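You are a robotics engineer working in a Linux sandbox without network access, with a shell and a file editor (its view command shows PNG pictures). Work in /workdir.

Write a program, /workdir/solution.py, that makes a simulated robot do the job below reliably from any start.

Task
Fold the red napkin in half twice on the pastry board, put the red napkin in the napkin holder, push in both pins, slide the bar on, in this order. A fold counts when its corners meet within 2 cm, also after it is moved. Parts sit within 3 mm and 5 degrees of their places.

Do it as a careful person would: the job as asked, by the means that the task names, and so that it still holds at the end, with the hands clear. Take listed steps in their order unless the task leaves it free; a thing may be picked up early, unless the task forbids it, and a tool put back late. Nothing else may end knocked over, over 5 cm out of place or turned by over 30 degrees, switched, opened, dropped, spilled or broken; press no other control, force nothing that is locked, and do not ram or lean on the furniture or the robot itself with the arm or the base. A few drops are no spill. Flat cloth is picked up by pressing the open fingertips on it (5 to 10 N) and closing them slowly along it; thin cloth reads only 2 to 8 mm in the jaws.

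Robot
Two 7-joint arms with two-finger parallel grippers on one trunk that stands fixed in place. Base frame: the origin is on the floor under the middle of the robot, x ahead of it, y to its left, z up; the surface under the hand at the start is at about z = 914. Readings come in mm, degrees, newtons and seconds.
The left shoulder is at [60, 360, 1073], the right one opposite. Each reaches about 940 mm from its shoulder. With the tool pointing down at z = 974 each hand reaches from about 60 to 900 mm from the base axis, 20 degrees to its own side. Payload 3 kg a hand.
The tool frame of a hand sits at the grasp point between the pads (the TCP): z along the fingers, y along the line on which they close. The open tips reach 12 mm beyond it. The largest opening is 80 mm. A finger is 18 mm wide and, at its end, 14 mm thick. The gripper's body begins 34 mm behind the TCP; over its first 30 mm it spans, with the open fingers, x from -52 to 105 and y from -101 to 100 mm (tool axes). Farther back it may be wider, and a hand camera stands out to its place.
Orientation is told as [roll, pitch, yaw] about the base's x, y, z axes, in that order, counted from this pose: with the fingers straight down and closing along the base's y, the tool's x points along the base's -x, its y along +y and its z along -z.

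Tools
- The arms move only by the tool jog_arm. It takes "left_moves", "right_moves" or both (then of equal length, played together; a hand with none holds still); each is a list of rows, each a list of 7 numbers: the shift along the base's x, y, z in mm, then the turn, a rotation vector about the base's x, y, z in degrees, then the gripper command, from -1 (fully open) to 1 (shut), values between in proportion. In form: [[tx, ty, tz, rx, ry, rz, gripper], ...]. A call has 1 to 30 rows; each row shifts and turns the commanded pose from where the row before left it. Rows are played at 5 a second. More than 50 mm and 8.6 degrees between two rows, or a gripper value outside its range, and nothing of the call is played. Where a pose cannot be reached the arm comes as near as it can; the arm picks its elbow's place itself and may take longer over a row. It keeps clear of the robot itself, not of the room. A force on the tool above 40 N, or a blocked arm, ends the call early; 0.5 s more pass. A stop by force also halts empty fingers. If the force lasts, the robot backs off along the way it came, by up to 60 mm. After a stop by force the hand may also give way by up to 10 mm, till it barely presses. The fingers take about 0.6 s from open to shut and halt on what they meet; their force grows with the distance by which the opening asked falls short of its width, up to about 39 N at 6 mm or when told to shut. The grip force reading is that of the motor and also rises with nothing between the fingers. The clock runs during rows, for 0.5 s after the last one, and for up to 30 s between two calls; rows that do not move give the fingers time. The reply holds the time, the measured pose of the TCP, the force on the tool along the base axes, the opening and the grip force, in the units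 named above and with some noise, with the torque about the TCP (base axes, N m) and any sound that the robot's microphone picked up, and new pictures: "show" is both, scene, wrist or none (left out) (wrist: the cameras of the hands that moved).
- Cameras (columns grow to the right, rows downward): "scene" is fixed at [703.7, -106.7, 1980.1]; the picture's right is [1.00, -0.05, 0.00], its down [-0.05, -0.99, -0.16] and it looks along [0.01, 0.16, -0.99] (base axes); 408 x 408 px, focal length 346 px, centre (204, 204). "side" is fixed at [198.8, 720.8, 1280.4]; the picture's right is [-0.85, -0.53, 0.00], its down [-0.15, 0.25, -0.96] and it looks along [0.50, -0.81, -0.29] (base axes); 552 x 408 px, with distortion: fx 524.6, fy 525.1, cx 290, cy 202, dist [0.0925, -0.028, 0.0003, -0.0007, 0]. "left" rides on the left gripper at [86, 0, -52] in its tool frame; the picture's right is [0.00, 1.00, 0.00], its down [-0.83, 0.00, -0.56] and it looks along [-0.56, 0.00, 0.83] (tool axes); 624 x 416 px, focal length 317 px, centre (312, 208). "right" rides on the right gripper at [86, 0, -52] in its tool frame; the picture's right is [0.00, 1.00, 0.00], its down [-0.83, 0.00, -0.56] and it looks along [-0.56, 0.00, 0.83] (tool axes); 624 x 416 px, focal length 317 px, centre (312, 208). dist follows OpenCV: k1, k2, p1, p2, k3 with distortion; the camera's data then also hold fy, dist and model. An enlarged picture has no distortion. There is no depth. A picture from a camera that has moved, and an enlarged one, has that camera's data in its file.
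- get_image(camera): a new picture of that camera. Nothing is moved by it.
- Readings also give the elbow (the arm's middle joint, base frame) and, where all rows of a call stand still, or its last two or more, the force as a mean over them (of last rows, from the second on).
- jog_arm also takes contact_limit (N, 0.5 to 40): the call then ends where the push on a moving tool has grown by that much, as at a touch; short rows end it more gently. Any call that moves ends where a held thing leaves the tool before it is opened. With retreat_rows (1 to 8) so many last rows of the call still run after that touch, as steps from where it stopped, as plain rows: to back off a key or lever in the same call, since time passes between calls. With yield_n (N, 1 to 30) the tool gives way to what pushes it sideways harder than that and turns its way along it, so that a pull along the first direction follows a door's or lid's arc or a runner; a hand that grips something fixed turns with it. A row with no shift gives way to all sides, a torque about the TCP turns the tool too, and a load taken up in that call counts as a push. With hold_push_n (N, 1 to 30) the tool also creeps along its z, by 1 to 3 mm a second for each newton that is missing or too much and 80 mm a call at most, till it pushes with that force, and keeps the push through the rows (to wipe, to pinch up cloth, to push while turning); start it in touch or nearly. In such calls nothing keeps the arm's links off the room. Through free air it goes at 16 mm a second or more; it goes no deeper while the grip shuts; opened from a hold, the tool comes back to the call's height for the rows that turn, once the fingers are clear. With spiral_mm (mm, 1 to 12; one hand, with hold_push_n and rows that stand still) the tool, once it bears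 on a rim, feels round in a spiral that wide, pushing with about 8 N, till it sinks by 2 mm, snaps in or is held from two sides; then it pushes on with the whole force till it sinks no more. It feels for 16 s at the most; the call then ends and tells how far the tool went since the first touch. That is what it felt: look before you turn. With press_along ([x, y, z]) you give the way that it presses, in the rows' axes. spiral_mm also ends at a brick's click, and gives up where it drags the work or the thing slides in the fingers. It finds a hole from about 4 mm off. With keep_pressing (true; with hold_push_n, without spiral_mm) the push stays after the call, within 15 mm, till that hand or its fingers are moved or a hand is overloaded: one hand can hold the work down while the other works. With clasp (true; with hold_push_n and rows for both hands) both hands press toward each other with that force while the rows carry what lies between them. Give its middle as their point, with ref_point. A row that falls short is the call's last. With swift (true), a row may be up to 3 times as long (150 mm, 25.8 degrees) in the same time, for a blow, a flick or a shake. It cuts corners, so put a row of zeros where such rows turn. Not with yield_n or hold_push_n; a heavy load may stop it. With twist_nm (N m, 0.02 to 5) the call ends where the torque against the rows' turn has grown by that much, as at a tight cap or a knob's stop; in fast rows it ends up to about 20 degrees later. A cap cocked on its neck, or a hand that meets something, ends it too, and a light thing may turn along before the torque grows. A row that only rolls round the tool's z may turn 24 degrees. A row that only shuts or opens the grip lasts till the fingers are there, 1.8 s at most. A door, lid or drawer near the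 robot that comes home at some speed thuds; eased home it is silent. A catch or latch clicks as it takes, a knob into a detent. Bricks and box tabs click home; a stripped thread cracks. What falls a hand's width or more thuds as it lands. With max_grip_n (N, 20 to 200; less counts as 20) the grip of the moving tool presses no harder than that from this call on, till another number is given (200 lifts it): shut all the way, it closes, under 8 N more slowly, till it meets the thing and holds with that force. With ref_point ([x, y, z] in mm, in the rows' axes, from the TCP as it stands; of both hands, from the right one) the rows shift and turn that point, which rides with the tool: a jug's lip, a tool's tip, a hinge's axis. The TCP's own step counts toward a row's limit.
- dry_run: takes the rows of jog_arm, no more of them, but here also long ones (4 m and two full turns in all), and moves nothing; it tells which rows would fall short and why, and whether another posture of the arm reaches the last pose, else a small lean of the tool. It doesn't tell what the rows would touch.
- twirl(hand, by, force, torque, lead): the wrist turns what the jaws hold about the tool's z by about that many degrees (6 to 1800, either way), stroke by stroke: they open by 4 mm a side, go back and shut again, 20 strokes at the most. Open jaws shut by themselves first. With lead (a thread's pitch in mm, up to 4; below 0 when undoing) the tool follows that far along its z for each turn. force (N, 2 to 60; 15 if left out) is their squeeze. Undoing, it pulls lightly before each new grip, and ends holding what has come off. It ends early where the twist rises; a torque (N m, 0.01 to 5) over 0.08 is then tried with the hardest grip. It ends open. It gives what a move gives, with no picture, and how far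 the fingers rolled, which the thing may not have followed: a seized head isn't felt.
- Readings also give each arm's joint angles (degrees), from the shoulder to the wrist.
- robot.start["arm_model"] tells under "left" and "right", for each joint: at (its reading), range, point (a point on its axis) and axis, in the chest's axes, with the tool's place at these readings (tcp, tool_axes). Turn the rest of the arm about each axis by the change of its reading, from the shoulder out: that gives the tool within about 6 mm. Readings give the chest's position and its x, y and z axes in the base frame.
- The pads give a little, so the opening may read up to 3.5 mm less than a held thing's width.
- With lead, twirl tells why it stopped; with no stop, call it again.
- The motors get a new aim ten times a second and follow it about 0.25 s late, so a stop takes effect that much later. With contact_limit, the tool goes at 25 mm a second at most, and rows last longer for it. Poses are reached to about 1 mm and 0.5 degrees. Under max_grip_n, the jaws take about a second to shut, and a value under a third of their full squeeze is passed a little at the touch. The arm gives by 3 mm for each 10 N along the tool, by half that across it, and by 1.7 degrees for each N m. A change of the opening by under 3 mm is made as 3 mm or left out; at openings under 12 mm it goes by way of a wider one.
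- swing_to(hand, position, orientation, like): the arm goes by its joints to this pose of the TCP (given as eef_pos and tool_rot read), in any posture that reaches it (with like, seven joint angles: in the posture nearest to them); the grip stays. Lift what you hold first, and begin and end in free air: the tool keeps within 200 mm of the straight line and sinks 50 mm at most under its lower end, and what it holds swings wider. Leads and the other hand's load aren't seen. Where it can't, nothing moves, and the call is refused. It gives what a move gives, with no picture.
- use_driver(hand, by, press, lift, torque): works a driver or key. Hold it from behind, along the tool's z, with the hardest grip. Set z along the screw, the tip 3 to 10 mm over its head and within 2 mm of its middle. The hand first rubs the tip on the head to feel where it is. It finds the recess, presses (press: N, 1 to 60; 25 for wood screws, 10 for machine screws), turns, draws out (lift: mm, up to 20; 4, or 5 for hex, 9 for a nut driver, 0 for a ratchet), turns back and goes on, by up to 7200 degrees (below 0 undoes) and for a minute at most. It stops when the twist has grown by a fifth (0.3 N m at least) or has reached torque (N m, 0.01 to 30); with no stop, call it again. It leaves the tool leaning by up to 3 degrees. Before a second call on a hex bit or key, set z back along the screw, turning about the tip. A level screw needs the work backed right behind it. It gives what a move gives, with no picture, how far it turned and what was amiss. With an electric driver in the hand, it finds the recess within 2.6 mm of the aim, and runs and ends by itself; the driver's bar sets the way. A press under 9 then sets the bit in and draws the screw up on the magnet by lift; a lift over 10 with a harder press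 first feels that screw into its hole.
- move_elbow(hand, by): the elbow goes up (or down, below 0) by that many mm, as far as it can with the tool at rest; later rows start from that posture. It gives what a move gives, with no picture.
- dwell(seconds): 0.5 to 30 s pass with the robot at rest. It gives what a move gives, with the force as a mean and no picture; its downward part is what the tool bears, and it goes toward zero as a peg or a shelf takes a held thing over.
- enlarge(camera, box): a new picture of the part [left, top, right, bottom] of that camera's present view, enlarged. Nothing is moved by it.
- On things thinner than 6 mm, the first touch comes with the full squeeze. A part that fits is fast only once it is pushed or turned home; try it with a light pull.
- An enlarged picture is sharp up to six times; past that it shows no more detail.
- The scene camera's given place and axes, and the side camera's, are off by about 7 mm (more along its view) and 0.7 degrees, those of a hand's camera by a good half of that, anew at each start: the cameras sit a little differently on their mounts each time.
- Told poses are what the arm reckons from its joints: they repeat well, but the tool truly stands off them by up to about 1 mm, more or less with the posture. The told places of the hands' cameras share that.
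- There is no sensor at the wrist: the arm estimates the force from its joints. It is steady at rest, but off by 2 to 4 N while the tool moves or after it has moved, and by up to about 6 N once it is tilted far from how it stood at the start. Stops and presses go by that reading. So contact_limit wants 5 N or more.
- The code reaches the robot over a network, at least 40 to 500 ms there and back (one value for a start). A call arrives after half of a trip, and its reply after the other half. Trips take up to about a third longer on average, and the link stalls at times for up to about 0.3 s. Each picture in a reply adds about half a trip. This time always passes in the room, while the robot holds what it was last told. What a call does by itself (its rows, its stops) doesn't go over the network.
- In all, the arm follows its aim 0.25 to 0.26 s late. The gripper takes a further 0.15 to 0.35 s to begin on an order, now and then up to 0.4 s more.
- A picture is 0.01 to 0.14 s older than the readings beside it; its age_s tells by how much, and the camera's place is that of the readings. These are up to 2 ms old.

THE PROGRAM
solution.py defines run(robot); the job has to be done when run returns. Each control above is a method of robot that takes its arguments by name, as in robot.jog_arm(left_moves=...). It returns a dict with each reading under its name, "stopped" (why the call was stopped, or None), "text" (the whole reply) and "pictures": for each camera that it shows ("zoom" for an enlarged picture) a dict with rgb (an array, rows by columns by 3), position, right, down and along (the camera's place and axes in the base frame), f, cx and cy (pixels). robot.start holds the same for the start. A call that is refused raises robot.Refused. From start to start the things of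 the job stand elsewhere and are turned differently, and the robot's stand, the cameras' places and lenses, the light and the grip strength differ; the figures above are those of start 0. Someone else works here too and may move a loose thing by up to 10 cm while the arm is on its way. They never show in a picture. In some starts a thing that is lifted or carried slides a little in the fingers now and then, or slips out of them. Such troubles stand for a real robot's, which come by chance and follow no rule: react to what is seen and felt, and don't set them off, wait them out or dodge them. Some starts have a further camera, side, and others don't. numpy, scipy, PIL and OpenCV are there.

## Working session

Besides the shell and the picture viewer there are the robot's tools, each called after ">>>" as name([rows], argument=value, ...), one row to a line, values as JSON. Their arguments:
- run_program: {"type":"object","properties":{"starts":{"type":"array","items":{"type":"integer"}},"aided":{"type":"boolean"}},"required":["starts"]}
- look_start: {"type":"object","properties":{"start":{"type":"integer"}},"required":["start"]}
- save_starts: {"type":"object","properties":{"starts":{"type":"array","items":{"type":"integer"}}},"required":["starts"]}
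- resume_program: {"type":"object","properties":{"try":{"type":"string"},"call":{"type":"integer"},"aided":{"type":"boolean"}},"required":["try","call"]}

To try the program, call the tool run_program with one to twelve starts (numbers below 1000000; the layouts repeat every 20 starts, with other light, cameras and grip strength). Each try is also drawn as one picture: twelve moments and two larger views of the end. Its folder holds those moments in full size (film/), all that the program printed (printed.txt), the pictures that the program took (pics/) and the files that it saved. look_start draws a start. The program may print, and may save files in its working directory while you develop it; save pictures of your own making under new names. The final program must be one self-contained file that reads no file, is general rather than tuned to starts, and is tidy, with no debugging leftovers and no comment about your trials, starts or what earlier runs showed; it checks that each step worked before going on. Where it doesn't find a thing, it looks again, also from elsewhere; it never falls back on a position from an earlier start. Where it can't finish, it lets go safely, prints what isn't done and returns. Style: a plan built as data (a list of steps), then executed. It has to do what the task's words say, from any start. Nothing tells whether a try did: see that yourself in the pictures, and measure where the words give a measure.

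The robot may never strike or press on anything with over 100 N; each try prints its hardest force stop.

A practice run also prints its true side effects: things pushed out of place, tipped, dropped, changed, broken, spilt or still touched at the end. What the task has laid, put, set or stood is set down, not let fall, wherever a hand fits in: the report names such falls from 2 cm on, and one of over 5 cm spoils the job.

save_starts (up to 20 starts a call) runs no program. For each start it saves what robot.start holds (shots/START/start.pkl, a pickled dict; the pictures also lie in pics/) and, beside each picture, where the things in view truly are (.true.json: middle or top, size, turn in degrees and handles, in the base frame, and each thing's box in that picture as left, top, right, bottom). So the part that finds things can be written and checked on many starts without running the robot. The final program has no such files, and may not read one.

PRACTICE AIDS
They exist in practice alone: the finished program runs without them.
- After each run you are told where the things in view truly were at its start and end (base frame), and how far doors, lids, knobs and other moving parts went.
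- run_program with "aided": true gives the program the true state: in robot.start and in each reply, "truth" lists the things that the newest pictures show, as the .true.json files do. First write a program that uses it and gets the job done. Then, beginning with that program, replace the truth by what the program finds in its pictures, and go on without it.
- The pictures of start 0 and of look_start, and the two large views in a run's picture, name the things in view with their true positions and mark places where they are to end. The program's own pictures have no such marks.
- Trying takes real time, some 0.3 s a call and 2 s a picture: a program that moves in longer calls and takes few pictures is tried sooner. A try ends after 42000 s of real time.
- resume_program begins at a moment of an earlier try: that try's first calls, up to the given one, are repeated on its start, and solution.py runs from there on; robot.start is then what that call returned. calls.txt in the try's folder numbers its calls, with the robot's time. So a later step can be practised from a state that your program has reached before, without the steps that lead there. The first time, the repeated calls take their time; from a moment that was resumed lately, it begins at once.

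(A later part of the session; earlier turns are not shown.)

```bash
cd /workdir && cat src/5_parts.py src/6_plan.py
```

```text
# ---------------------------------------------------------------- the pins and the bar

CARRY = COUNTER + 34    # the height at which a part's underside clears what lies on the counter
OVER_PINS = HOLDER_TOP + PIN_SHOWING[HOLDER_TOP] + 10
PIN_HOLD = 45           # from a pin's foot to the TCP
BAR_HOLD = 15           # from the bar's underside to the TCP
BAR_MEAN = (BAR_WIDTH + BAR_HEIGHT) / 2     # a bar that reads narrower lies on its side
SEARCH_SPOTS = [(700, 350), (620, 450), (790, 430), (600, 290), (790, 250), (690, 530),
                (680, 120), (680, -80), (660, -260), (660, -420), (830, 60), (830, -200)]


def relay(job):
    """A spot on the board that both hands reach."""
    return job.board.point(70 - BOARD_SIZE / 2)


def socket(job, end):
    return at(job.holder.point(end * PIN_SPACING / 2), HOLDER_TOP)


def ground(job, p):
    """About how high a thing lies at a point."""
    if job.holder.margin(p) > -20:
        return (HOLDER_FLOOR + HOLDER_TOP) / 2
    return BOARD_TOP if job.board.margin(p) > 0 else COUNTER


def search(job, height, finder):
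    """Hold the nearer hand over one spot after another till finder(job, hand) gives something."""
    spots = SEARCH_SPOTS
    if job.last_seen is not None:
        look_at_board(job)
        spots = [job.last_seen, *sorted(spots, key=lambda spot: norm(spot - job.last_seen[:2]))]
    for z, spot in itertools.product((height, height - 35), spots):
        hand, p = LEFT if spot[1] > 0 else RIGHT, at(spot, z)
        job.arms.opening[hand] = 80
        with suppress(Failed):
            job.arms.move({hand: (p, reaching(hand, p + 40 * X, -90 * SIDE[hand])),
                           OTHER[hand]: aside(OTHER[hand])})
            return hand, finder(job, hand)
    raise Lost("the part is nowhere to be seen")


def nearest(points, p, within, name):
    best = min(points, key=lambda q: norm((q - p)[:2]), default=None)
    if best is None or norm((best - p)[:2]) > within:
        raise Failed(f"{name} is not where it should be")
    return best


def exact_socket(view, guess):
    return nearest(find_rings([view], Rect(guess, 0, 40, 40), 0.2), guess, 8, "the socket")


def lower(job, hand, z, limit=7, step=2):
    """Go down toward a height till something is met. Gives the height that is reached."""
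    arms = job.arms
    arms.attempt({hand: (at(arms.aim[hand][0], z), None)}, step, contact_limit=limit)
    return arms.pos(hand)[2]


def check_width(job, hand, width):
    if abs(job.arms.gap(hand) - width) > 3.5:
        raise Failed(f"the part is not in the {hand} hand")


def take(job, hand, width, z):
    """Shut the fingers on a part and lift it."""
    job.arms.jaws([hand], 0)
    check_width(job, hand, width)
    job.arms.move({hand: (at(job.arms.aim[hand][0], z), None)}, step=12)


def let_go(job, hand, rise):
    job.arms.jaws([hand], max(32, job.arms.gap(hand) + 10))
    job.arms.shift({hand: rise * Z}, step=20)


def set_on_board(job, hand, hold):
    """Set down at the relay spot a part whose underside is so far below the TCP."""
    arms, spot, width = job.arms, relay(job), job.arms.gap(hand)
    arms.move({hand: (at(spot, arms.aim[hand][0][2]), tool(job.board.yaw - 90 * SIDE[hand]))}, 30)
    arms.move({hand: (spot + (hold + 9) * Z, None)}, step=15)
    check_width(job, hand, width)
    lower(job, hand, COUNTER + hold - 4, limit=8)
    job.last_seen = spot
    let_go(job, hand, 45)


def grip_pin(job, hand, foot):
    """Home in on an upright pin, take it by its top and lift it clear."""
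    arms, top = job.arms, foot[2] + PIN_SHOWING[foot[2]]
    arms.opening[hand] = 32
    for _ in range(4):
        arms.move({hand: (at(foot, top + 32), tool(-90 * SIDE[hand]))})
        guess, foot = foot, nearest(upright_pins(job.view(hand), foot[2]), foot, 150, "the pin")
        if norm(foot - guess) < 8:
            break
    arms.move({hand: (at(foot, top + 17), None)}, step=20)
    arms.settle([hand])
    z = top - PIN_LENGTH + PIN_HOLD
    if lower(job, hand, z, limit=10, step=5) > z + 4:
        raise Failed("the fingers do not get round the pin")
    take(job, hand, 2 * PIN_RADIUS, CARRY + PIN_HOLD)


def look_for_pin(job, hand):
    """A pin that is not yet in the holder. Seen from above, an upright one has no length.

    It takes two views, since in a single one a lying pin can pass for an upright one.
    """
    views = []
    for by in (-35, 70):
        job.arms.shift({hand: by * X})
        views.append(job.view(hand))
    feet = [p for ground in (BOARD_TOP, BLOCK_TOP)
            for p, q in itertools.product(*[upright_pins(view, ground) for view in views])
            if norm(p - q) < 7 and (job.board.margin(p) > 0) == (ground == BOARD_TOP)
            and min(norm(p - socket(job, end)) for end in (-1, 1)) > 20]
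    if feet:
        return Rect(min(feet, key=lambda p: norm(p - relay(job))), 0)
    return lying_pin(*views)


def reach_down(job, hand, spot, axes, opening):
    """Bring the open fingertips down beside a lying pin. Tells whether they got low enough."""
    arms, drop = job.arms, tip_drop(axes, opening)
    arms.opening[hand] = opening
    arms.move({hand: (spot + 75 * Z, axes)})
    arms.move({hand: (spot + (drop + 26) * Z, None)}, step=20)
    arms.settle([hand])
    tips = lower(job, hand, spot[2] + drop - 12) - drop
    arms.move({hand: (arms.pos(hand) + 0.7 * Z, None)})
    return tips < spot[2] + 2


def bring_lying_pin(job, hand, pin):
    """Take a lying pin by its ends, beside whatever it has rolled against, to the board."""
    yaw = wrap(pin.yaw, 180) - 90 * SIDE[hand]
    for beside in (0, 7, -7):
        if reach_down(job, hand, pin.point(0, beside), reaching(hand, pin.centre, yaw), 68):
            take(job, hand, PIN_LENGTH, CARRY + TIP)
            return set_on_board(job, hand, TIP)
    raise Failed("the fingers do not get down to the pin")


def stand_up_pin(job, hand, pin):
    """Take a lying pin by one end and swing the hand till the pin stands near the board's edge."""
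    arms, side, lean = job.arms, SIDE[hand], 12
    yaw = wrap(pin.yaw + 110 * side, 180) - 110 * side
    if not reach_down(job, hand, pin.centre - 22 * toward(yaw), tool(yaw, lean), 28):
        raise Failed("the fingers do not get down to the pin")
    take(job, hand, 2 * PIN_RADIUS, BOARD_TOP + 30)
    spot = job.board.point(25 - BOARD_SIZE / 2, 40 * side)
    arms.move({hand: (spot + 30 * Z, tool(180, lean))})
    arms.move({hand: (spot + 58 * Z, tool(180, lean - 45))})
    arms.move({hand: (spot + 62 * Z, tool(180, lean - 90))})
    arms.settle([hand])
    lower(job, hand, BOARD_TOP + 38, limit=6, step=1)
    arms.jaws([hand], 32)
    job.last_seen = spot
    arms.move({hand: (spot + vec(-25, 0, 56), spot + vec(-25, 0, 120), None)}, step=15)
    arms.move({hand: (spot + 130 * Z, tool(180))})
    arms.move({hand: (spot + 130 * Z, tool(-90 * side))})


def fetch_pin(job):
    """Stand a pin on the board, out of the block or from wherever it has fallen."""
    for _ in range(5):
        hand, pin = search(job, 1080, look_for_pin)
        job.last_seen = pin.centre
        handy = job.board.margin(pin.centre) > 25 and norm(pin.centre - relay(job)) < 65
        if not pin.length:
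            if not handy:
                grip_pin(job, hand, pin.centre)
                set_on_board(job, hand, PIN_HOLD)
            return
        (stand_up_pin if handy else bring_lying_pin)(job, hand, pin)
    raise Failed("the pin does not stay upright")


def insert_pin(job, end):
    """The right hand takes the pin from the board and feeds it into a socket."""
    arms, rim, goal = job.arms, HOLDER_TOP + PIN_HOLD, socket(job, end)
    arms.move({LEFT: aside(LEFT), RIGHT: (at(relay(job) - 100 * Y, 1040), tool(90))})
    grip_pin(job, RIGHT, at(job.last_seen, BOARD_TOP))
    for _ in range(3):
        arms.move({RIGHT: (at(goal, rim + 28), None)}, step=30)
        view, guess = job.view(RIGHT), goal
        rings = find_rings([view], Rect(guess, 0, 240, 240), 1.0)
        goal = exact_socket(view, nearest(rings, guess, 112, "the socket"))
        if norm(goal - guess) < 8:
            break
    arms.move({RIGHT: (at(goal, rim + 6), None)}, step=15)
    arms.settle([RIGHT])
    check_width(job, RIGHT, 2 * PIN_RADIUS)
    if lower(job, RIGHT, rim - SOCKET_DEPTH + 2) > rim - 5:
        arms.feel_in(RIGHT)
    if arms.pos(RIGHT)[2] > rim - 1.2:
        raise Failed("the pin does not enter its socket")
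    let_go(job, RIGHT, 45)


def pin_stands(job, end):
    """Whether a pin stands in the near (-1) or the far socket."""
    feet = upright_pins(look_for_holder(job), HOLDER_TOP)
    return any(norm(foot - socket(job, end)) < 10 for foot in feet)


def push_pin_home(job, end):
    """Press on the pin's head with shut fingers; their height tells whether it is home."""
    arms, head = job.arms, socket(job, end) + PIN_SHOWING[HOLDER_TOP] * Z
    arms.opening[RIGHT] = 0
    arms.move({RIGHT: (head + (TIP + 20) * Z, tool(90))})
    proud = lower(job, RIGHT, head[2] + TIP - 12, limit=26, step=3) - TIP - head[2]
    arms.shift({RIGHT: 40 * Z})
    if not -5 < proud < 2:
        raise Failed(f"the pin's head is {proud:.0f} mm from its place")


def grip_bar(job, hand, bar, yaw):
    arms = job.arms
    arms.opening[hand] = 32
    arms.move({hand: (bar.centre + 60 * Z, tool(yaw))})
    arms.move({hand: (bar.centre + 38 * Z, None)})
    arms.settle([hand])
    z = bar.centre[2] + BAR_HOLD
    if lower(job, hand, z, limit=10, step=5) > z + 5:
        raise Failed("the fingers do not get round the bar")
    by_the_pins = job.holder.margin(bar.centre) > -60
    take(job, hand, BAR_MEAN, BAR_HOLD + (OVER_PINS if by_the_pins else CARRY))


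def look_for_bar(job, hand):
    """The bar, if it is in view, as a second look from close by shows it."""
    bar = find_bar(job.view(hand), partial(ground, job))
    for _ in range(3):
        across = wrap(bar.yaw + 90 + 45 * SIDE[hand], 180) - 45 * SIDE[hand]
        p = bar.centre - 30 * toward(across) + 125 * Z
        job.arms.move({hand: (p, reaching(hand, p, across))})
        guess, bar = bar, find_bar(job.view(hand), partial(ground, job), bar.centre)
        if norm(bar.centre - guess.centre) < 15:
            return bar
    raise Failed("the bar is not where it seemed to be")


def tip_bar_over(job, hand):
    """Tilt a bar that lies on its side at the relay spot, then nudge it over in a loose grip."""
    arms, board = job.arms, job.board
    edge = relay(job) - BAR_HEIGHT / 2 * board.u
    hold = BAR_HEIGHT / 2 * board.u + (BAR_WIDTH + 3) * Z
    arms.move({hand: (edge + hold, None)}, step=12)
    arms.jaws([hand], 0)
    check_width(job, hand, BAR_HEIGHT)
    tilts = [turn(-angle * board.w) for angle in (14, 28)]
    arms.move({hand: (*[edge + tilt @ hold for tilt in tilts], tilts[-1] @ arms.aim[hand][1])})
    arms.opening[hand] = BAR_HEIGHT
    arms.attempt({hand: (arms.aim[hand][0] - 24 * board.u, None)}, step=2, open_to=28)
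    arms.shift({hand: 30 * Z - 25 * board.u}, step=6)


def fetch_bar(job):
    """Lay the bar across the board, with its holes upright."""
    for _ in range(4):
        hand, bar = search(job, 1120, look_for_bar)
        grip_bar(job, hand, bar, wrap(bar.yaw + 60 * SIDE[hand], 180) - 60 * SIDE[hand])
        flat = job.arms.gap(hand) > BAR_MEAN
        set_on_board(job, hand, BAR_HOLD)
        if flat:
            return
        tip_bar_over(job, hand)
    raise Failed("the bar stays on its side")


def slide_bar_on(job):
    """The right hand takes the bar from the board and lowers it over both pins.

    Bar and pins are each seen a quarter turn before the hand's pose at them, so that what is
    left of the camera's error cancels.
    """
    arms, spot, home, above = job.arms, relay(job), HOLDER_TOP + BAR_HOLD, OVER_PINS + BAR_HOLD
    arms.opening[RIGHT] = 32
    arms.move({LEFT: aside(LEFT), RIGHT: (at(spot - 120 * Y, 1040), tool(50))})
    arms.move({RIGHT: (spot + vec(-35, 0, BAR_HEIGHT + 68), tool(0))})
    bar = bar_on_board(job.view(RIGHT), spot)
    grip_bar(job, RIGHT, bar, wrap(bar.yaw - 90, 180) + 90)
    way = [(190, arms.aim[RIGHT][0][2]), (140, above), (-40, above)]
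    arms.move({RIGHT: (*[at(job.holder.point(0, y), z) for y, z in way],
                       tool(job.holder.yaw + 90))}, step=30)
    view = job.view(RIGHT)
    job.holder = find_holder([view])
    near, far = [exact_socket(view, socket(job, end)) for end in (-1, 1)]
    arms.move({RIGHT: (at((near + far) / 2, above - 2), tool(heading(far - near) + 180))})
    arms.settle([RIGHT])
    check_width(job, RIGHT, BAR_WIDTH)
    if lower(job, RIGHT, home - 4, limit=9) > home + 4:
        arms.feel_in(RIGHT)
    if arms.pos(RIGHT)[2] > home + 12:
        raise Failed("the bar does not slide down the pins")
    let_go(job, RIGHT, 60)


def bar_is_on(job):
    job.arms.opening[RIGHT] = 80
    job.arms.move({RIGHT: (at(job.holder.point(0, -30), 1095), tool(90)), LEFT: aside(LEFT)})
    view = job.view(RIGHT)
    face = Rect(at(job.holder.centre, HOLDER_TOP + BAR_HEIGHT), job.holder.yaw, BAR_LENGTH,
                BAR_WIDTH)
    return bar_likeness(view, face) > 2


def stand_clear(job):
    job.arms.opening.update(dict.fromkeys(HANDS, 80))
    job.arms.move({h: aside(h) for h in HANDS})


# ---------------------------------------------------------------- the plan

class Step(NamedTuple):
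    """Actions to run in turn, and again if one fails or the goal is not seen to be reached."""
    name: str
    actions: list
    goal: Optional[Callable] = None
    tries: int = 3


PLAN = [
    Step("calibrate the hand cameras", [calibrate]),
    Step("fold the napkin in half", [fold_once], partial(measures, length=0.5, width=1)),
    Step("fold the napkin in half again", [fold_again], partial(measures, length=0.5, width=0.5)),
    Step("put the napkin in the holder", [survey, look_for_holder, carry_napkin]),
    Step("centre the napkin in the holder", [centre_napkin], centred_in_holder),
    Step("put in the far pin", [fetch_pin, partial(insert_pin, end=1)],
         partial(pin_stands, end=1), tries=12),
    Step("push the far pin home", [look_for_holder, partial(push_pin_home, end=1)]),
    Step("put in the near pin", [fetch_pin, partial(insert_pin, end=-1)],
         partial(pin_stands, end=-1), tries=12),
    Step("push the near pin home", [look_for_holder, partial(push_pin_home, end=-1)]),
    Step("slide the bar on", [fetch_bar, slide_bar_on], bar_is_on, tries=12),
    Step("take the hands away", [stand_clear]),
]


def back_off(job):
    """Set down whatever is held, let go and raise the hands."""
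    arms = job.arms
    for hand in HANDS:
        gap = arms.gap(hand)
        if arms.opening[hand] == 0:
            job.last_seen = arms.pos(hand)
        if arms.holds(hand) and gap > 6.5:
            hold = PIN_HOLD if gap < 12 else BAR_HOLD
            with suppress(Failed):
                arms.move({hand: (at(arms.pos(hand), OVER_PINS + BAR_HOLD), None)}, step=10)
                set_on_board(job, hand, hold)
            job.last_seen = arms.pos(hand)
        if arms.holds(hand):
            lower(job, hand, COUNTER + TIP, step=4)
        arms.jaws([hand], min(80, arms.gap(hand) + 30))
        arms.attempt({hand: (at(arms.pos(hand), max(arms.pos(hand)[2], 1040)), None)})


def carry_out(job, step):
    """Tells whether the step's goal was reached."""
    job.last_seen = None
    for job.attempt in range(step.tries + 1):
        try:
            if step.goal and step.goal(job):
                return True
            if job.attempt < step.tries:
                for action in step.actions:
                    action(job)
                if not step.goal:
                    return True
        except (Failed, job.robot.Refused) as trouble:
            print(f"{step.name}: {trouble}")
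            back_off(job)
            if isinstance(trouble, Lost):
                break
    return False


def run(robot):
    job = Job(robot)
    for number, step in enumerate(PLAN):
        if not carry_out(job, step):
            print("Not done:", "; ".join(left.name for left in PLAN[number:]))
            return
    print("Done.")
```

```bash
cd /workdir && cat src/4_cloth.py
```

```text
# ---------------------------------------------------------------- the job

class Job:
    """The robot, and what it has found out so far."""

    def __init__(self, robot):
        self.robot = robot
        self.arms = Arms(robot)
        self.mount = {h: np.zeros(6) for h in HANDS}
        self.stone = {}
        self.board = self.holder = self.napkin = None
        self.views = []         # the pictures of the last survey
        self.surveyed = None    # the arms' reply at that time
        self.attempt = 0        # how often the present step has been tried before
        self.last_seen = None   # where the part of the present step was last known to be

    def view(self, hand):
        picture = self.robot.get_image(camera=hand)["pictures"][hand]
        if hand not in self.stone:
            self.stone[hand] = stone_tone(picture["rgb"])
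        return View(picture, self.arms.pose(hand), self.arms.gap(hand), self.mount[hand],
                    self.stone[hand])


def mirrored(hand, x, y, z, yaw, lean=0.0, azimuth=0.0):
    """A pose given for the left hand, as either hand takes it on its own side."""
    side = SIDE[hand]
    return vec(x, y * side, z), tool(yaw * side, lean, azimuth * side)


def aside(hand):
    return mirrored(hand, 600, 330, 1090, -90)


def reaching(hand, p, yaw, azimuth=None):
    """The most upright axes with that yaw in which a hand reaches a point."""
    azimuth = heading(p - SHOULDER[hand]) if azimuth is None else azimuth
    return tool(yaw, least_lean(hand, (p, yaw, azimuth)), azimuth)


def calibrate(job):
    views = {h: [] for h in HANDS}
    for pose in [(560, 230, 1150, 0), (660, 190, 1030, -60, 20, 120), (700, 210, 1060, -70),
                 (660, 190, 1020, -150)]:
        job.arms.move({h: mirrored(h, *pose) for h in HANDS})
        for hand in HANDS:
            views[hand].append(job.view(hand))
    job.mount = {h: fit_mount(views[h]) for h in HANDS}


# ---------------------------------------------------------------- the napkin

CLOTH_TCP = BOARD_TOP + TIP
HANG = 142      # the height at which a napkin held by its crease hangs clear of the board
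# Legs (lean of the hand at the end, [(distance back, height), ...]) by which it is laid down.
FIRST_LAY = [(12, [(0, HANG)]), (4, [(4, 132), (66, 116)]), (12, [(118, 72), (175, 8)])]
SECOND_LAY = [(0, [(0, HANG), (3, 131), (60, 118), (105, 114)]), (12, [(150, 68), (205, 8)])]


def look_at_board(job):
    for x, y, z in [(700, 130, 1130), (740, 170, 1230), (640, 230, 1230)]:
        job.arms.opening.update(dict.fromkeys(HANDS, 80))
        job.arms.move({h: mirrored(h, x, y, z, -90) for h in HANDS})
        views = [job.view(h) for h in HANDS]
        with suppress(Failed):
            job.board = find_board(views)
            return views
    raise Failed("the pastry board is not in view")


def survey(job):
    """The napkin as it lies on the board; it is looked at anew once the arms have moved."""
    if job.surveyed is not job.arms.reply:
        job.views = look_at_board(job)
        job.napkin = napkin_rect(napkin_outline(job.views, job.board), job.board.yaw)
        job.surveyed = job.arms.reply
    return job.napkin


def measures(job, length, width):
    """Whether the napkin's outline has these shares of its full size."""
    napkin = survey(job)
    return all(-28 < size - share * NAPKIN < 14
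               for size, share in ((napkin.length, length), (napkin.width, width)))


def check_unmoved(job):
    """A last look from close by, before the fingers go down on the napkin."""
    area = job.napkin._replace(length=job.napkin.length + 80, width=job.napkin.width + 80)
    if agreement(job.views, [job.view(RIGHT)], area) < 0.45:
        raise Failed("the napkin has been moved")


def check_held(job, hands):
    for hand in hands:
        if not job.arms.holds(hand):
            raise Failed(f"the {hand} hand holds nothing")


def gather(job, hand):
    """Draw all layers under the open fingertips up into a ridge, then grip that by its sides."""
    arms = job.arms
    touch = arms.press({hand: 9}, BOARD_TOP + 1)[hand]
    arms.play({hand: [arms.aim[hand]] * 12}, open_to=38)
    arms.move({hand: (at(arms.aim[hand][0], touch + 5), None)}, step=6)
    arms.jaws([hand], 0)


def hang_and_lay(job, way, grips, legs):
    """Lift a ridge till both halves hang, then lay them down as one, going back along a way.

    grips gives for each hand its place across the way and its axes.
    """
    arms = job.arms
    for lean, leg in legs:
        check_held(job, grips)
        arms.move({h: (*[way.point(-back, across, up) for back, up in leg],
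                       turn(-lean * way.w) @ axes) for h, (across, axes) in grips.items()}, step=12)
    check_held(job, grips)
    arms.jaws(grips, 50)
    arms.shift(dict.fromkeys(grips, 50 * Z - 12 * way.u), step=15)


def fold_once(job):
    """Both hands lift the open napkin by the line across its middle."""
    if not measures(job, 1, 1):
        raise Failed("the napkin does not lie open")
    arms, board, napkin, inset = job.arms, job.board, job.napkin, 45
    arms.opening.update(dict.fromkeys(HANDS, 40))
    arms.move({h: (napkin.point(0, (napkin.width / 2 - inset) * SIDE[h], 55),
                   tool(napkin.yaw - 90 * SIDE[h])) for h in HANDS})
    check_unmoved(job)
    arms.press(dict.fromkeys(HANDS, 7), BOARD_TOP + 1)
    arms.jaws(HANDS, 0, rows=2)
    arms.shift(dict.fromkeys(HANDS, 20 * Z), step=10)
    way = Rect(at(board.point(np.clip(805 - board.centre[0], 5, 60), 8), CLOTH_TCP), board.yaw)
    grips = {h: ((NAPKIN / 2 - inset - 2) * SIDE[h], tool(way.yaw - 90 * SIDE[h])) for h in HANDS}
    hang_and_lay(job, way, grips, FIRST_LAY)


def fold_again(job):
    """The right hand lifts the strip by its middle and lays the new crease toward the holder."""
    if not measures(job, 0.5, 1):
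        raise Failed("the napkin does not lie folded in half")
    arms, board, napkin = job.arms, job.board, job.napkin
    end = at(board.point(-70, -135), CLOTH_TCP)
    ways = [Rect(end + 205 * toward(yaw), yaw) for yaw in board.yaw + np.arange(90, 115)]
    way = next((w for w in ways if in_reach(RIGHT, w.point(0, 0, HANG), DOWN)), ways[-1])
    axes = reaching(RIGHT, napkin.point(10, 0, 135), napkin.yaw, napkin.yaw)
    arms.move({RIGHT: (napkin.point(10, 0, 45), axes), LEFT: aside(LEFT)})
    check_unmoved(job)
    gather(job, RIGHT)
    arms.shift({RIGHT: 110 * Z}, step=12)
    axes = reaching(RIGHT, way.point(0, 0, HANG), way.yaw - 90)
    hang_and_lay(job, way, {RIGHT: (0, axes)}, SECOND_LAY)


def slide_napkin(job, hand, centre, by, surface, end_yaw):
    """Press on the napkin's middle with open fingers, then shift and turn it as one piece."""
    arms = job.arms
    lean = least_lean(hand, (centre + 50 * Z, end_yaw, end_yaw))
    arms.opening[hand] = 80
    arms.move({hand: (at(job.napkin.centre, surface + 60), tool(end_yaw - by, lean)),
               OTHER[hand]: aside(OTHER[hand])})
    arms.press({hand: 8}, surface)
    goal = at(centre, arms.aim[hand][0][2])
    for yaw in (end_yaw - 0.45 * by, end_yaw):
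        arms.move({hand: (goal, tool(yaw, lean))}, step=10, turn_step=6.5)
    arms.shift({hand: 50 * Z})


def look_for_holder(job):
    """Find the holder with the right hand's camera. Gives the view that showed it."""
    middle = job.holder.centre if job.holder else vec(690, -325, 0)
    for x, y, z in [(0, -45, 1095), (0, -120, 1190), (-40, 20, 1190)]:
        job.arms.opening[RIGHT] = 80
        job.arms.move({RIGHT: (at(middle + vec(x, y, 0), z), tool(90)), LEFT: aside(LEFT)})
        view = job.view(RIGHT)
        with suppress(Failed):
            job.holder = find_holder([view])
            return view
    raise Failed("the napkin holder is not in view")


def carry_napkin(job):
    """Take the crease that faces the holder and draw the square in, low, so that it stays flat.

    One finger holds the layers down while the other turns the crease up against it.
    """
    arms, napkin, holder = job.arms, job.napkin, job.holder
    opening, flap = 32 + 4 * job.attempt, 18 + 4 * job.attempt
    pinned = napkin.point(0, flap - napkin.width / 2)
    arms.opening[RIGHT] = opening
    arms.move({RIGHT: (at(pinned - opening / 2 * napkin.w, CLOTH_TCP + 60),
                       tool(napkin.yaw, 3, napkin.yaw + 90))})
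    check_unmoved(job)
    touch = arms.press({RIGHT: 5}, BOARD_TOP + 3)[RIGHT]
    arms.attempt({RIGHT: (at(pinned - 7 * napkin.w, arms.aim[RIGHT][0][2]), None)}, 2, open_to=14)
    arms.move({RIGHT: (at(pinned - 6 * napkin.w, touch - 1), None)})
    arms.jaws([RIGHT], 0)
    check_held(job, [RIGHT])
    arms.move({RIGHT: (at(arms.aim[RIGHT][0] - 25 * napkin.w, CLOTH_TCP + 40), None)}, step=12)
    check_held(job, [RIGHT])
    end = holder.point(0, 10 - napkin.width / 2)
    way = [(110, CLOTH_TCP + 40), (30, CLOTH_TCP + 25), (0, HOLDER_FLOOR + TIP + 7)]
    arms.move({RIGHT: (*[at(end + y * holder.w, z) for y, z in way], tool(holder.yaw))}, step=16)
    check_held(job, [RIGHT])
    arms.jaws([RIGHT], 30)
    arms.shift({RIGHT: 50 * Z}, step=20)
    job.napkin = napkin._replace(centre=holder.centre)


def centred_in_holder(job):
    view = look_for_holder(job)
    holder = job.holder
    napkin = job.napkin = find_checks([view], holder.point(0, 0, 8), holder.yaw)
    return norm((napkin.centre - holder.centre)[:2]) < 18 and abs(napkin.yaw - holder.yaw) < 8


def centre_napkin(job):
    by = job.holder.yaw - job.napkin.yaw
    slide_napkin(job, RIGHT, job.holder.centre, by, HOLDER_FLOOR + 4, 90)
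```

```bash
cd /workdir && cat src/3_vision.py
```

```text
# ---------------------------------------------------------------- pictures

def tones(rgb):
    """Redness, yellowness and lightness of each pixel, as logarithms."""
    r, g, b = np.log(cv2.GaussianBlur(rgb.astype(np.float32), (0, 0), 0.8) + 4).transpose(2, 0, 1)
    return np.dstack([r - g, g - b, r])


def stone_tone(rgb):
    """The tones of the counter in a picture; all colours are judged against them."""
    t = tones(rgb).reshape(-1, 3)
    t = t[(t[:, 0] < 0.35) & (t[:, 1] > -0.05) & (t[:, 1] < 0.38) & (t[:, 2] > 3.9)]
    if len(t) < 1000:
        raise Failed("the counter is not in view")
    return np.median(t, 0)


class View:
    """A hand camera's picture, with the camera's place corrected for its mount."""

    def __init__(self, picture, pose, gap, mount=np.zeros(6), stone=np.zeros(3)):
        self.f = vec(picture["f"], picture.get("fy", picture["f"]))
        self.middle = vec(picture["cx"], picture["cy"]) - 0.5
        self.rgb = np.ascontiguousarray(picture["rgb"])
        if "dist" in picture:
            lens = np.vstack([np.c_[np.diag(self.f), self.middle], Z])
            self.rgb = cv2.undistort(self.rgb, lens, vec(*picture["dist"]))
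        self.told = (vec(*picture["position"]),
                     np.array([picture[k] for k in ("right", "down", "along")], float).T)
        self.set_mount(mount)
        self.tones = (tones(self.rgb) - stone).astype(np.float32)
        self.clear = np.ones(self.rgb.shape[:2], np.uint8)
        finger = [(-3, 14), (16, 14), (-3, -12), (5, -40), (36, -40)]
        for side in (-1, 1):
            body = np.array([(x, side * (gap / 2 + y), z) for y, z in finger for x in (-11, 11)])
            shape = self.pixel(pose[0] + body @ pose[1].T).astype(np.int32)
            cv2.fillConvexPoly(self.clear, cv2.convexHull(shape), 0)

    def set_mount(self, mount):
        eye, axes = self.told
        self.eye, self.axes = eye + axes @ mount[:3], axes @ turn(mount[3:])

    def pixel(self, points):
        d = (points - self.eye) @ self.axes
        return self.middle + self.f * d[..., :2] / np.maximum(d[..., 2:], 1)

    def point(self, pixels, z):
        d = (pixels - self.middle) / self.f @ self.axes[:, :2].T + self.axes[:, 2]
        return self.eye + d * (z - self.eye[2]) / d[..., 2:]

    def sample(self, points):
        """The tones at a grid of points, and which of them the camera sees."""
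        u, v = self.pixel(points).astype(np.float32).transpose(2, 0, 1)
        return (cv2.remap(self.tones, u, v, cv2.INTER_LINEAR, borderMode=cv2.BORDER_REPLICATE),
                cv2.remap(self.clear, u, v, cv2.INTER_NEAREST) > 0)


class Map:
    """A level rectangle as seen from straight above, each spot taken from the nearest view."""

    def __init__(self, views, area, cell=1.0):
        self.cell = cell
        along, across = np.meshgrid(np.arange(-area.length / 2, area.length / 2, cell),
                                    np.arange(-area.width / 2, area.width / 2, cell))
        self.points = area.point(along[..., None], across[..., None])
        merged = np.zeros(self.points.shape, np.float32)
        nearest = np.full(along.shape, np.inf)
        for view in views:
            colour, seen = view.sample(self.points)
            distance = np.where(seen, np.linalg.norm(self.points - view.eye, axis=2), np.inf)
            merged = np.where((distance < nearest)[..., None], colour, merged)
            nearest = np.minimum(distance, nearest)
        self.seen = np.isfinite(nearest)
        self.tones = merged
        self.red, self.yellow, self.light = cv2.split(merged)


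def morph(mask, operation, size):
    disc = cv2.getStructuringElement(cv2.MORPH_ELLIPSE, (size, size))
    return cv2.morphologyEx(mask.astype(np.uint8), operation, disc) > 0


def patches(mask, least):
    """The connected parts of a mask with at least so many cells, largest first."""
    _, labels, stats, _ = cv2.connectedComponentsWithStats(mask.astype(np.uint8))
    sizes = stats[1:, cv2.CC_STAT_AREA]
    return [labels == k + 1 for k in np.argsort(-sizes)[:20] if sizes[k] >= least]


def peaks(score, least, count, apart=9):
    """Rows and columns of the highest local maxima."""
    top = (score >= cv2.dilate(score, np.ones((apart, apart)))) & (score > least)
    cells = np.argwhere(top)[np.argsort(-score[top])[:count]]
    return cells[:, 0], cells[:, 1]


def worktop(z):
    """The stretch of counter that the arms can work on."""
    return Rect(vec(765, 0, z), 0, 510, 1300)


def matching_pixels(a, b):
    """Pairs of pixels at which two views show the same speck on the counter."""
    half, search = 14, 16
    maps = [Map([view], worktop(COUNTER + 4)) for view in (a, b)]
    detail = [cv2.GaussianBlur(m.light - m.red, (0, 0), 1.2)
              - cv2.GaussianBlur(m.light - m.red, (0, 0), 7) for m in maps]
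    both = cv2.erode((maps[0].seen & maps[1].seen).astype(np.uint8), np.ones((41, 41)))
    wide = half + search
    both = np.pad(both[wide:-wide, wide:-wide], wide)
    specks = cv2.goodFeaturesToTrack(detail[0], 250, 0.002, 14, mask=both, blockSize=9)
    pairs = []
    for x, y in [] if specks is None else specks[:, 0].astype(int):
        score = cv2.matchTemplate(detail[1][y - wide:y + wide + 1, x - wide:x + wide + 1],
                                  detail[0][y - half:y + half + 1, x - half:x + half + 1],
                                  cv2.TM_CCOEFF_NORMED)
        j, i = np.unravel_index(score.argmax(), score.shape)
        if score[j, i] > 0.8 and 0 < i < 2 * search and 0 < j < 2 * search:
            fine = [(p - r) / (2 * (p - 2 * q + r) - 1e-9)
                    for p, q, r in (score[j, i - 1:i + 2], score[j - 1:j + 2, i])]
            spot = maps[0].points[y, x]
            pairs.append([a.pixel(spot), b.pixel(spot + at(vec(i, j) - search + fine, 0))])
    return np.reshape(pairs, (-1, 2, 2))


def triangulate(a, in_a, b, in_b):
    """Where two views' rays through pairs of pixels pass closest, and by how much they miss."""
    low, high = [(a.point(in_a, z) - b.point(in_b, z))[:, :2] for z in (COUNTER, COUNTER + 1)]
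    rate = high - low
    height = -(low * rate).sum(1, keepdims=True) / ((rate * rate).sum(1, keepdims=True) + 5e-4)
    return a.point(in_a, COUNTER + height), low + rate * height


def fit_mount(views):
    """The shift and turn of a camera on its mount that make its views agree."""
    pairs = [(a, b, matching_pixels(a, b)) for a, b in itertools.combinations(views, 2)]
    if sum(len(pixels) for _, _, pixels in pairs) < 40:
        raise Failed("the hand camera's views have too little in common")

    def misfit(mount):
        for view in views:
            view.set_mount(mount)
        errors = [0.3 * mount / vec(4, 4, 4, 0.4, 0.4, 0.4)]
        for a, b, pixels in pairs:
            points, miss = triangulate(a, pixels[:, 0], b, pixels[:, 1])
            errors += [miss.ravel(), 0.2 * np.tanh((points[:, 2] - COUNTER) / 3)]
        return np.concatenate(errors)

    return least_squares(misfit, np.zeros(6), loss="soft_l1", f_scale=0.4).x


# ---------------------------------------------------------------- finding things

def yellowish(top):
    """Wood and brass, as against cloth, steel and stone. Shade makes everything yellower."""
    return top.yellow > np.clip(0.14 - 0.14 * top.light, 0.07, 0.27)


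def red_checks(top):
    return morph(top.seen & (top.red - top.yellow > 0.45), cv2.MORPH_OPEN, 5)


def dyed_cloth(top):
    """The napkin's red and pink stripes, where they are lit well enough to tell from stone."""
    dyed = (top.red - 1.3 * top.yellow > 0.13) & (top.yellow < 0.07) & (top.light > -1.3)
    return morph(dyed & top.seen, cv2.MORPH_OPEN, 5) | red_checks(top)


def find_board(views):
    top = Map(views, worktop(BOARD_TOP))
    wood = top.seen & yellowish(top) & (top.yellow - top.red > 0.02) & (top.light > -0.9)
    wood = morph(wood, cv2.MORPH_OPEN, 7)
    for part in patches(morph(wood | dyed_cloth(top), cv2.MORPH_CLOSE, 5), 30000):
        if np.any(part & wood):
            board = bounding_rect(top.points[part & wood])
            if max(abs(board.length - BOARD_SIZE), abs(board.width - BOARD_SIZE)) < 16:
                return Rect(board.centre, board.yaw, BOARD_SIZE, BOARD_SIZE)
    raise Failed("the pastry board is not in full view")


def napkin_outline(views, board):
    """Points on the napkin's visible edge, as it lies on the board."""
    top = Map(views, Rect(board.point(0, 0, 2), board.yaw, BOARD_SIZE + 220, BOARD_SIZE + 220))
    checks = red_checks(top)
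    plain = (top.seen & ~yellowish(top) & (board.margin(top.points) > 6)
             & (cv2.distanceTransform(np.uint8(~checks), cv2.DIST_L2, 3) < 50))
    cloth = morph(morph(dyed_cloth(top) | plain, cv2.MORPH_CLOSE, 3), cv2.MORPH_OPEN, 3)
    parts = [part for part in patches(cloth, 2000) if np.count_nonzero(part & checks) > 400]
    if not parts:
        raise Failed("the napkin is not in view")
    contours, _ = cv2.findContours(np.uint8(parts[0]), cv2.RETR_EXTERNAL, cv2.CHAIN_APPROX_NONE)
    x, y = max(contours, key=len)[:, 0].T
    visible = morph(top.seen, cv2.MORPH_ERODE, 5)[y, x]
    if not visible.any():
        raise Failed("the napkin's edge is not in view")
    return top.points[y[visible], x[visible]]


def napkin_rect(outline, yaw):
    """The rectangle along whose sides most of an outline runs."""
    box = bounding_rect(outline, yaw)

    def rect(p):
        return Rect(box.point(p[0], p[1]), box.yaw + p[2], box.length + p[3], box.width + p[4])

    return rect(least_squares(lambda p: np.r_[rect(p).margin(outline), 0.1 * p], np.zeros(5),
                              loss="cauchy", f_scale=3).x)


def find_checks(views, near, yaw):
    """The field of red checks on the folded napkin. Its centre is their centre of area."""
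    top = Map(views, Rect(near, yaw, 440, 440))
    checks = morph(red_checks(top), cv2.MORPH_OPEN, 7)
    fields = patches(morph(checks, cv2.MORPH_DILATE, 37), 10000)
    if not fields:
        raise Failed("the napkin is not in view")
    points = top.points[checks & fields[0]]
    return bounding_rect(points, yaw)._replace(centre=points.mean(0))


def agreement(earlier, later, area):
    """How alike the napkin's pattern is in two sets of views, from -1 to 1."""
    maps = [Map(views, area, 2) for views in (earlier, later)]
    both = maps[0].seen & maps[1].seen
    return float(np.corrcoef([(m.red - m.yellow)[both] for m in maps])[0, 1])


def ring_kernel(cell, *bands):
    """A filter that adds up weighted means over (inner radius, outer radius, weight) bands."""
    n = math.ceil(max(band[1] for band in bands) / cell) + 1
    radius = np.hypot(*np.mgrid[-n:n + 1, -n:n + 1])
    kernel = np.zeros(radius.shape)
    for inner, outer, weight in bands:
        band = np.clip(np.minimum(radius - inner / cell, outer / cell - radius) + 0.5, 0, 1)
        kernel += weight * band / band.sum()
    return kernel


def find_rings(views, area, cell):
    """Middles of the brass rings in an area, the clearest first."""
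    top = Map(views, area, cell)
    brass = np.clip((top.yellow - top.red - 0.05) / 0.3, 0, 1) * top.seen
    score = cv2.filter2D(brass, -1, ring_kernel(cell, (5, 8, 1), (8, 11, -1)))
    score = cv2.GaussianBlur(score, (0, 0), 0.7 / cell)
    return top.points[peaks(score, 0.25, 12, round(24 / cell))]


def find_holder(views, area=worktop(HOLDER_TOP), cell=1.0):
    """The holder's floor, with u along the line through its two sockets."""
    for a, b in itertools.combinations(find_rings(views, area, cell), 2):
        if abs(norm(a - b) - PIN_SPACING) < 7:
            holder = Rect(at((a + b) / 2, HOLDER_FLOOR), wrap(heading(b - a), 180),
                          HOLDER_INSIDE, HOLDER_INSIDE)
            walls = [Map(views, Rect(p, holder.yaw, 10, 180), 2) for p in (a, b)]
            redness = [np.median(wall.red[wall.seen]) for wall in walls]
            if min(redness) > -0.05 and max(redness) > 0.12:    # glare may bleach one wall
                return holder
    raise Failed("the napkin holder's sockets are not in view")


def brass_streaks(view):
    """The pixels of each patch of brass in a view."""
    red, yellow, light = cv2.split(view.tones)
    brass = (yellow - 0.5 * red > 0.42) & (light > -1.9) & (view.clear > 0)
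    brass = morph(morph(brass, cv2.MORPH_CLOSE, 5), cv2.MORPH_OPEN, 3)
    return [np.argwhere(part)[:, ::-1].astype(float) for part in patches(brass, 60)]


def fit_silhouette(view, corners, count, contrast):
    """Fit a convex body to a picture. Gives its parameters and the mean contrast along its edge.

    corners(parameters) are the body's points; contrast compares the tones inside and outside.
    """
    image = cv2.GaussianBlur(view.tones, (0, 0), 0.8)

    def misfit(parameters):
        hull = cv2.convexHull(view.pixel(corners(parameters)).astype(np.float32))[:, 0]
        sides = np.roll(hull, -1, 0) - hull
        lengths = np.linalg.norm(sides, axis=1) + 1e-6
        ends = np.cumsum(lengths)
        way = (np.arange(400) + 0.5) / 400 * ends[-1]
        k = np.searchsorted(ends, way)
        edge = hull[k] + sides[k] * (1 - (ends[k] - way) / lengths[k])[:, None]
        out = sides[k][:, ::-1] * [1, -1] / lengths[k][:, None]
        u, v = np.float32([edge - 2 * out, edge + 2 * out]).transpose(2, 0, 1)
        seen = cv2.remap(view.clear, u, v, cv2.INTER_NEAREST).all(0)
        return -float(np.mean(contrast(*cv2.remap(image, u, v, cv2.INTER_LINEAR)) * seen))

    simplex = np.vstack([np.zeros(count), np.eye(count)])
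    best = minimize(misfit, simplex[0], method="Nelder-Mead",
                    options=dict(initial_simplex=simplex, xatol=0.03, fatol=1e-4))
    return best.x, -best.fun


def brass_contrast(inside, outside):
    return np.tanh((inside - outside) @ vec(-0.5, 1, 0) / 0.4)


def any_contrast(inside, outside):
    return np.tanh(np.linalg.norm((inside - outside) * vec(1.5, 1.5, 1), axis=-1) / 0.4)


def upright_pins(view, ground):
    """Feet of the pins that stand on the board, in the block or in the holder."""
    height = PIN_SHOWING[ground]
    rim = np.array([toward(a) for a in range(0, 360, 20)])
    body = np.vstack([rim * PIN_RADIUS, rim * PIN_RADIUS + Z * (height - 1),
                      rim * (PIN_RADIUS - 1) + Z * height])
    feet = []
    for pixels in brass_streaks(view):
        low, high = view.point(pixels, ground), view.point(pixels, ground + height)
        away = unit(at(low.mean(0) - view.eye, 0))
        by_foot = ((low - view.eye) @ away).min() + PIN_RADIUS
        by_head = ((high - view.eye) @ away).max() - PIN_RADIUS
        guess = at(view.eye + away * by_head, ground)
        if abs(by_foot - by_head) < 10 and worktop(ground).margin(guess) > 0:
            p, contrast = fit_silhouette(view, lambda p: guess + at(p, 0) + body, 2, brass_contrast)
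            if contrast > 0.3:
                feet.append(guess + at(p, 0))
    return feet


def streak_ends(pixels):
    middle = pixels.mean(0)
    spread, axes = np.linalg.eigh(np.cov(pixels.T))
    return middle + np.outer([-1, 1], axes[:, 1] * math.sqrt(3 * spread[1]))


def lying_pin(a, b):
    """The axis of a pin that lies on its side, from two views."""
    for in_a, in_b in itertools.product(*[map(streak_ends, brass_streaks(v)) for v in (a, b)]):
        for order in (1, -1):
            (p, q), miss = triangulate(a, in_a, b, in_b[::order])
            pin = Rect((p + q) / 2, wrap(heading(q - p), 180), PIN_LENGTH, 2 * PIN_RADIUS)
            if (np.abs(miss).max() < 4 and abs(norm((q - p)[:2]) - PIN_LENGTH) < 8
                    and abs(q[2] - p[2]) < 28 and COUNTER - 5 < pin.centre[2] < HOLDER_TOP + 10):
                return pin
    raise Failed("no pin lies in view")


def bar_likeness(view, face):
    """How well a level rectangle passes for the bar's top: grey, smooth and sharply edged."""
    top = Map([view], face._replace(length=face.length + 15, width=face.width + 13))
    red, yellow, _ = np.median(top.tones[11:-10, 30:-30], (0, 1))
    if top.seen.mean() < 0.85 or red > 0.12 or yellow > 0.2:
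        return 0.0
    across = np.linalg.norm(cv2.blur(top.tones[2:] - top.tones[:-2], (21, 1)), axis=2)[:, 15:-15]
    sides = np.percentile(across, 20, axis=1)
    ends = steps_along(top.tones[9:-8])
    edges = [sides[2:10].max(), sides[-10:-2].max(), ends[2:11].max(), ends[-11:-2].max()]
    marks = ends[30:-30].max() / 3 + np.median(across[12:-12], 1).max()
    return float(np.prod(np.minimum(edges, 0.3)) ** 0.25 / (marks + 0.01))


def steps_along(strip):
    """How much a strip's tones change at each place along it."""
    profile = strip.mean(0)
    return np.linalg.norm(profile[2:] - profile[:-2], axis=1)


def faces_by_holes(top):
    """Places for the bar's top that have a dark spot at each hole, and how dark these are."""
    darkness = cv2.filter2D(top.light, -1, ring_kernel(1, (0, 4.5, -1), (6, 9, 1)))
    darkness *= morph(top.seen, cv2.MORPH_ERODE, 11) & (cv2.blur(top.red, (15, 15)) < 0.2)
    cells = peaks(darkness, 0.2, 50)
    holes = zip(top.points[cells], np.clip(darkness[cells] / 0.6, 0.5, 1))
    for (a, dark_a), (b, dark_b) in itertools.combinations(holes, 2):
        scale = norm(a - b) / PIN_SPACING
        if abs(scale - 1) < 0.04:
            face = Rect((a + b) / 2, wrap(heading(b - a), 180), BAR_LENGTH * scale, BAR_WIDTH)
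            yield face, math.sqrt(dark_a * dark_b)


def faces_by_edges(view, top):
    """Places for the bar's top beside long straight edges; on its side it shows no holes."""
    grey = np.uint8(np.clip(160 + 100 * (top.light - 2 * top.yellow), 0, 255))
    lines = cv2.createLineSegmentDetector().detect(grey)[0]
    for line in [] if lines is None else lines.reshape(-1, 2, 2):
        a, b = [top.points[0, 0] + at(cell, 0) for cell in line]
        edge = Rect((a + b) / 2, wrap(heading(b - a), 180), norm(b - a))
        for side in (-10, 10) if edge.length > 70 else ():
            strip = Rect(edge.point(0, side), edge.yaw, 2 * BAR_LENGTH, 12)
            spans = sliding_window_view(steps_along(Map([view], strip).tones), BAR_LENGTH + 9)
            ends = np.minimum(spans[:, :9].max(1), spans[:, -9:].max(1))
            along = np.argmax(ends / (spans[:, 25:-25].max(1) + 0.01)) + 5 - BAR_LENGTH / 2
            yield Rect(strip.point(along), strip.yaw, BAR_LENGTH, 20), 0.5


def find_bar(view, ground, expected=None):
    """The bar's underside. ground(point) tells the height of what it would lie on there."""
    best, bar = 1.45, None
    for level in (COUNTER, BOARD_TOP, HOLDER_TOP):
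        top = Map([view], worktop(level + BAR_HEIGHT))
        for face, weight in [*faces_by_holes(top), *faces_by_edges(view, top)]:
            middle = view.eye + (face.centre - view.eye) * BAR_LENGTH / face.length - BAR_HEIGHT * Z
            if abs(middle[2] - ground(middle)) < 11:
                as_expected = expected is not None and norm(middle - expected) < 15
                score = bar_likeness(view, face) * weight * (1.5 if as_expected else 1)
                if score > best:
                    best, bar = score, Rect(middle, face.yaw, BAR_LENGTH, BAR_WIDTH)
    if bar is None:
        raise Failed("the bar is not in view")
    return bar


def bar_on_board(view, expected):
    """The exact place of the bar, from the outline of its top against the wood."""
    rough = find_bar(view, lambda p: BOARD_TOP, expected)
    middle = view.point(view.pixel(rough.centre + BAR_HEIGHT * Z), BOARD_TOP + BAR_HEIGHT)

    def face(p):
        return rough._replace(centre=middle + at(p, 0), yaw=rough.yaw + p[2] / 2)

    p, _ = fit_silhouette(view, lambda p: face(p).corners(), 3, any_contrast)
    return face(p)._replace(centre=at(face(p).centre, BOARD_TOP))
```

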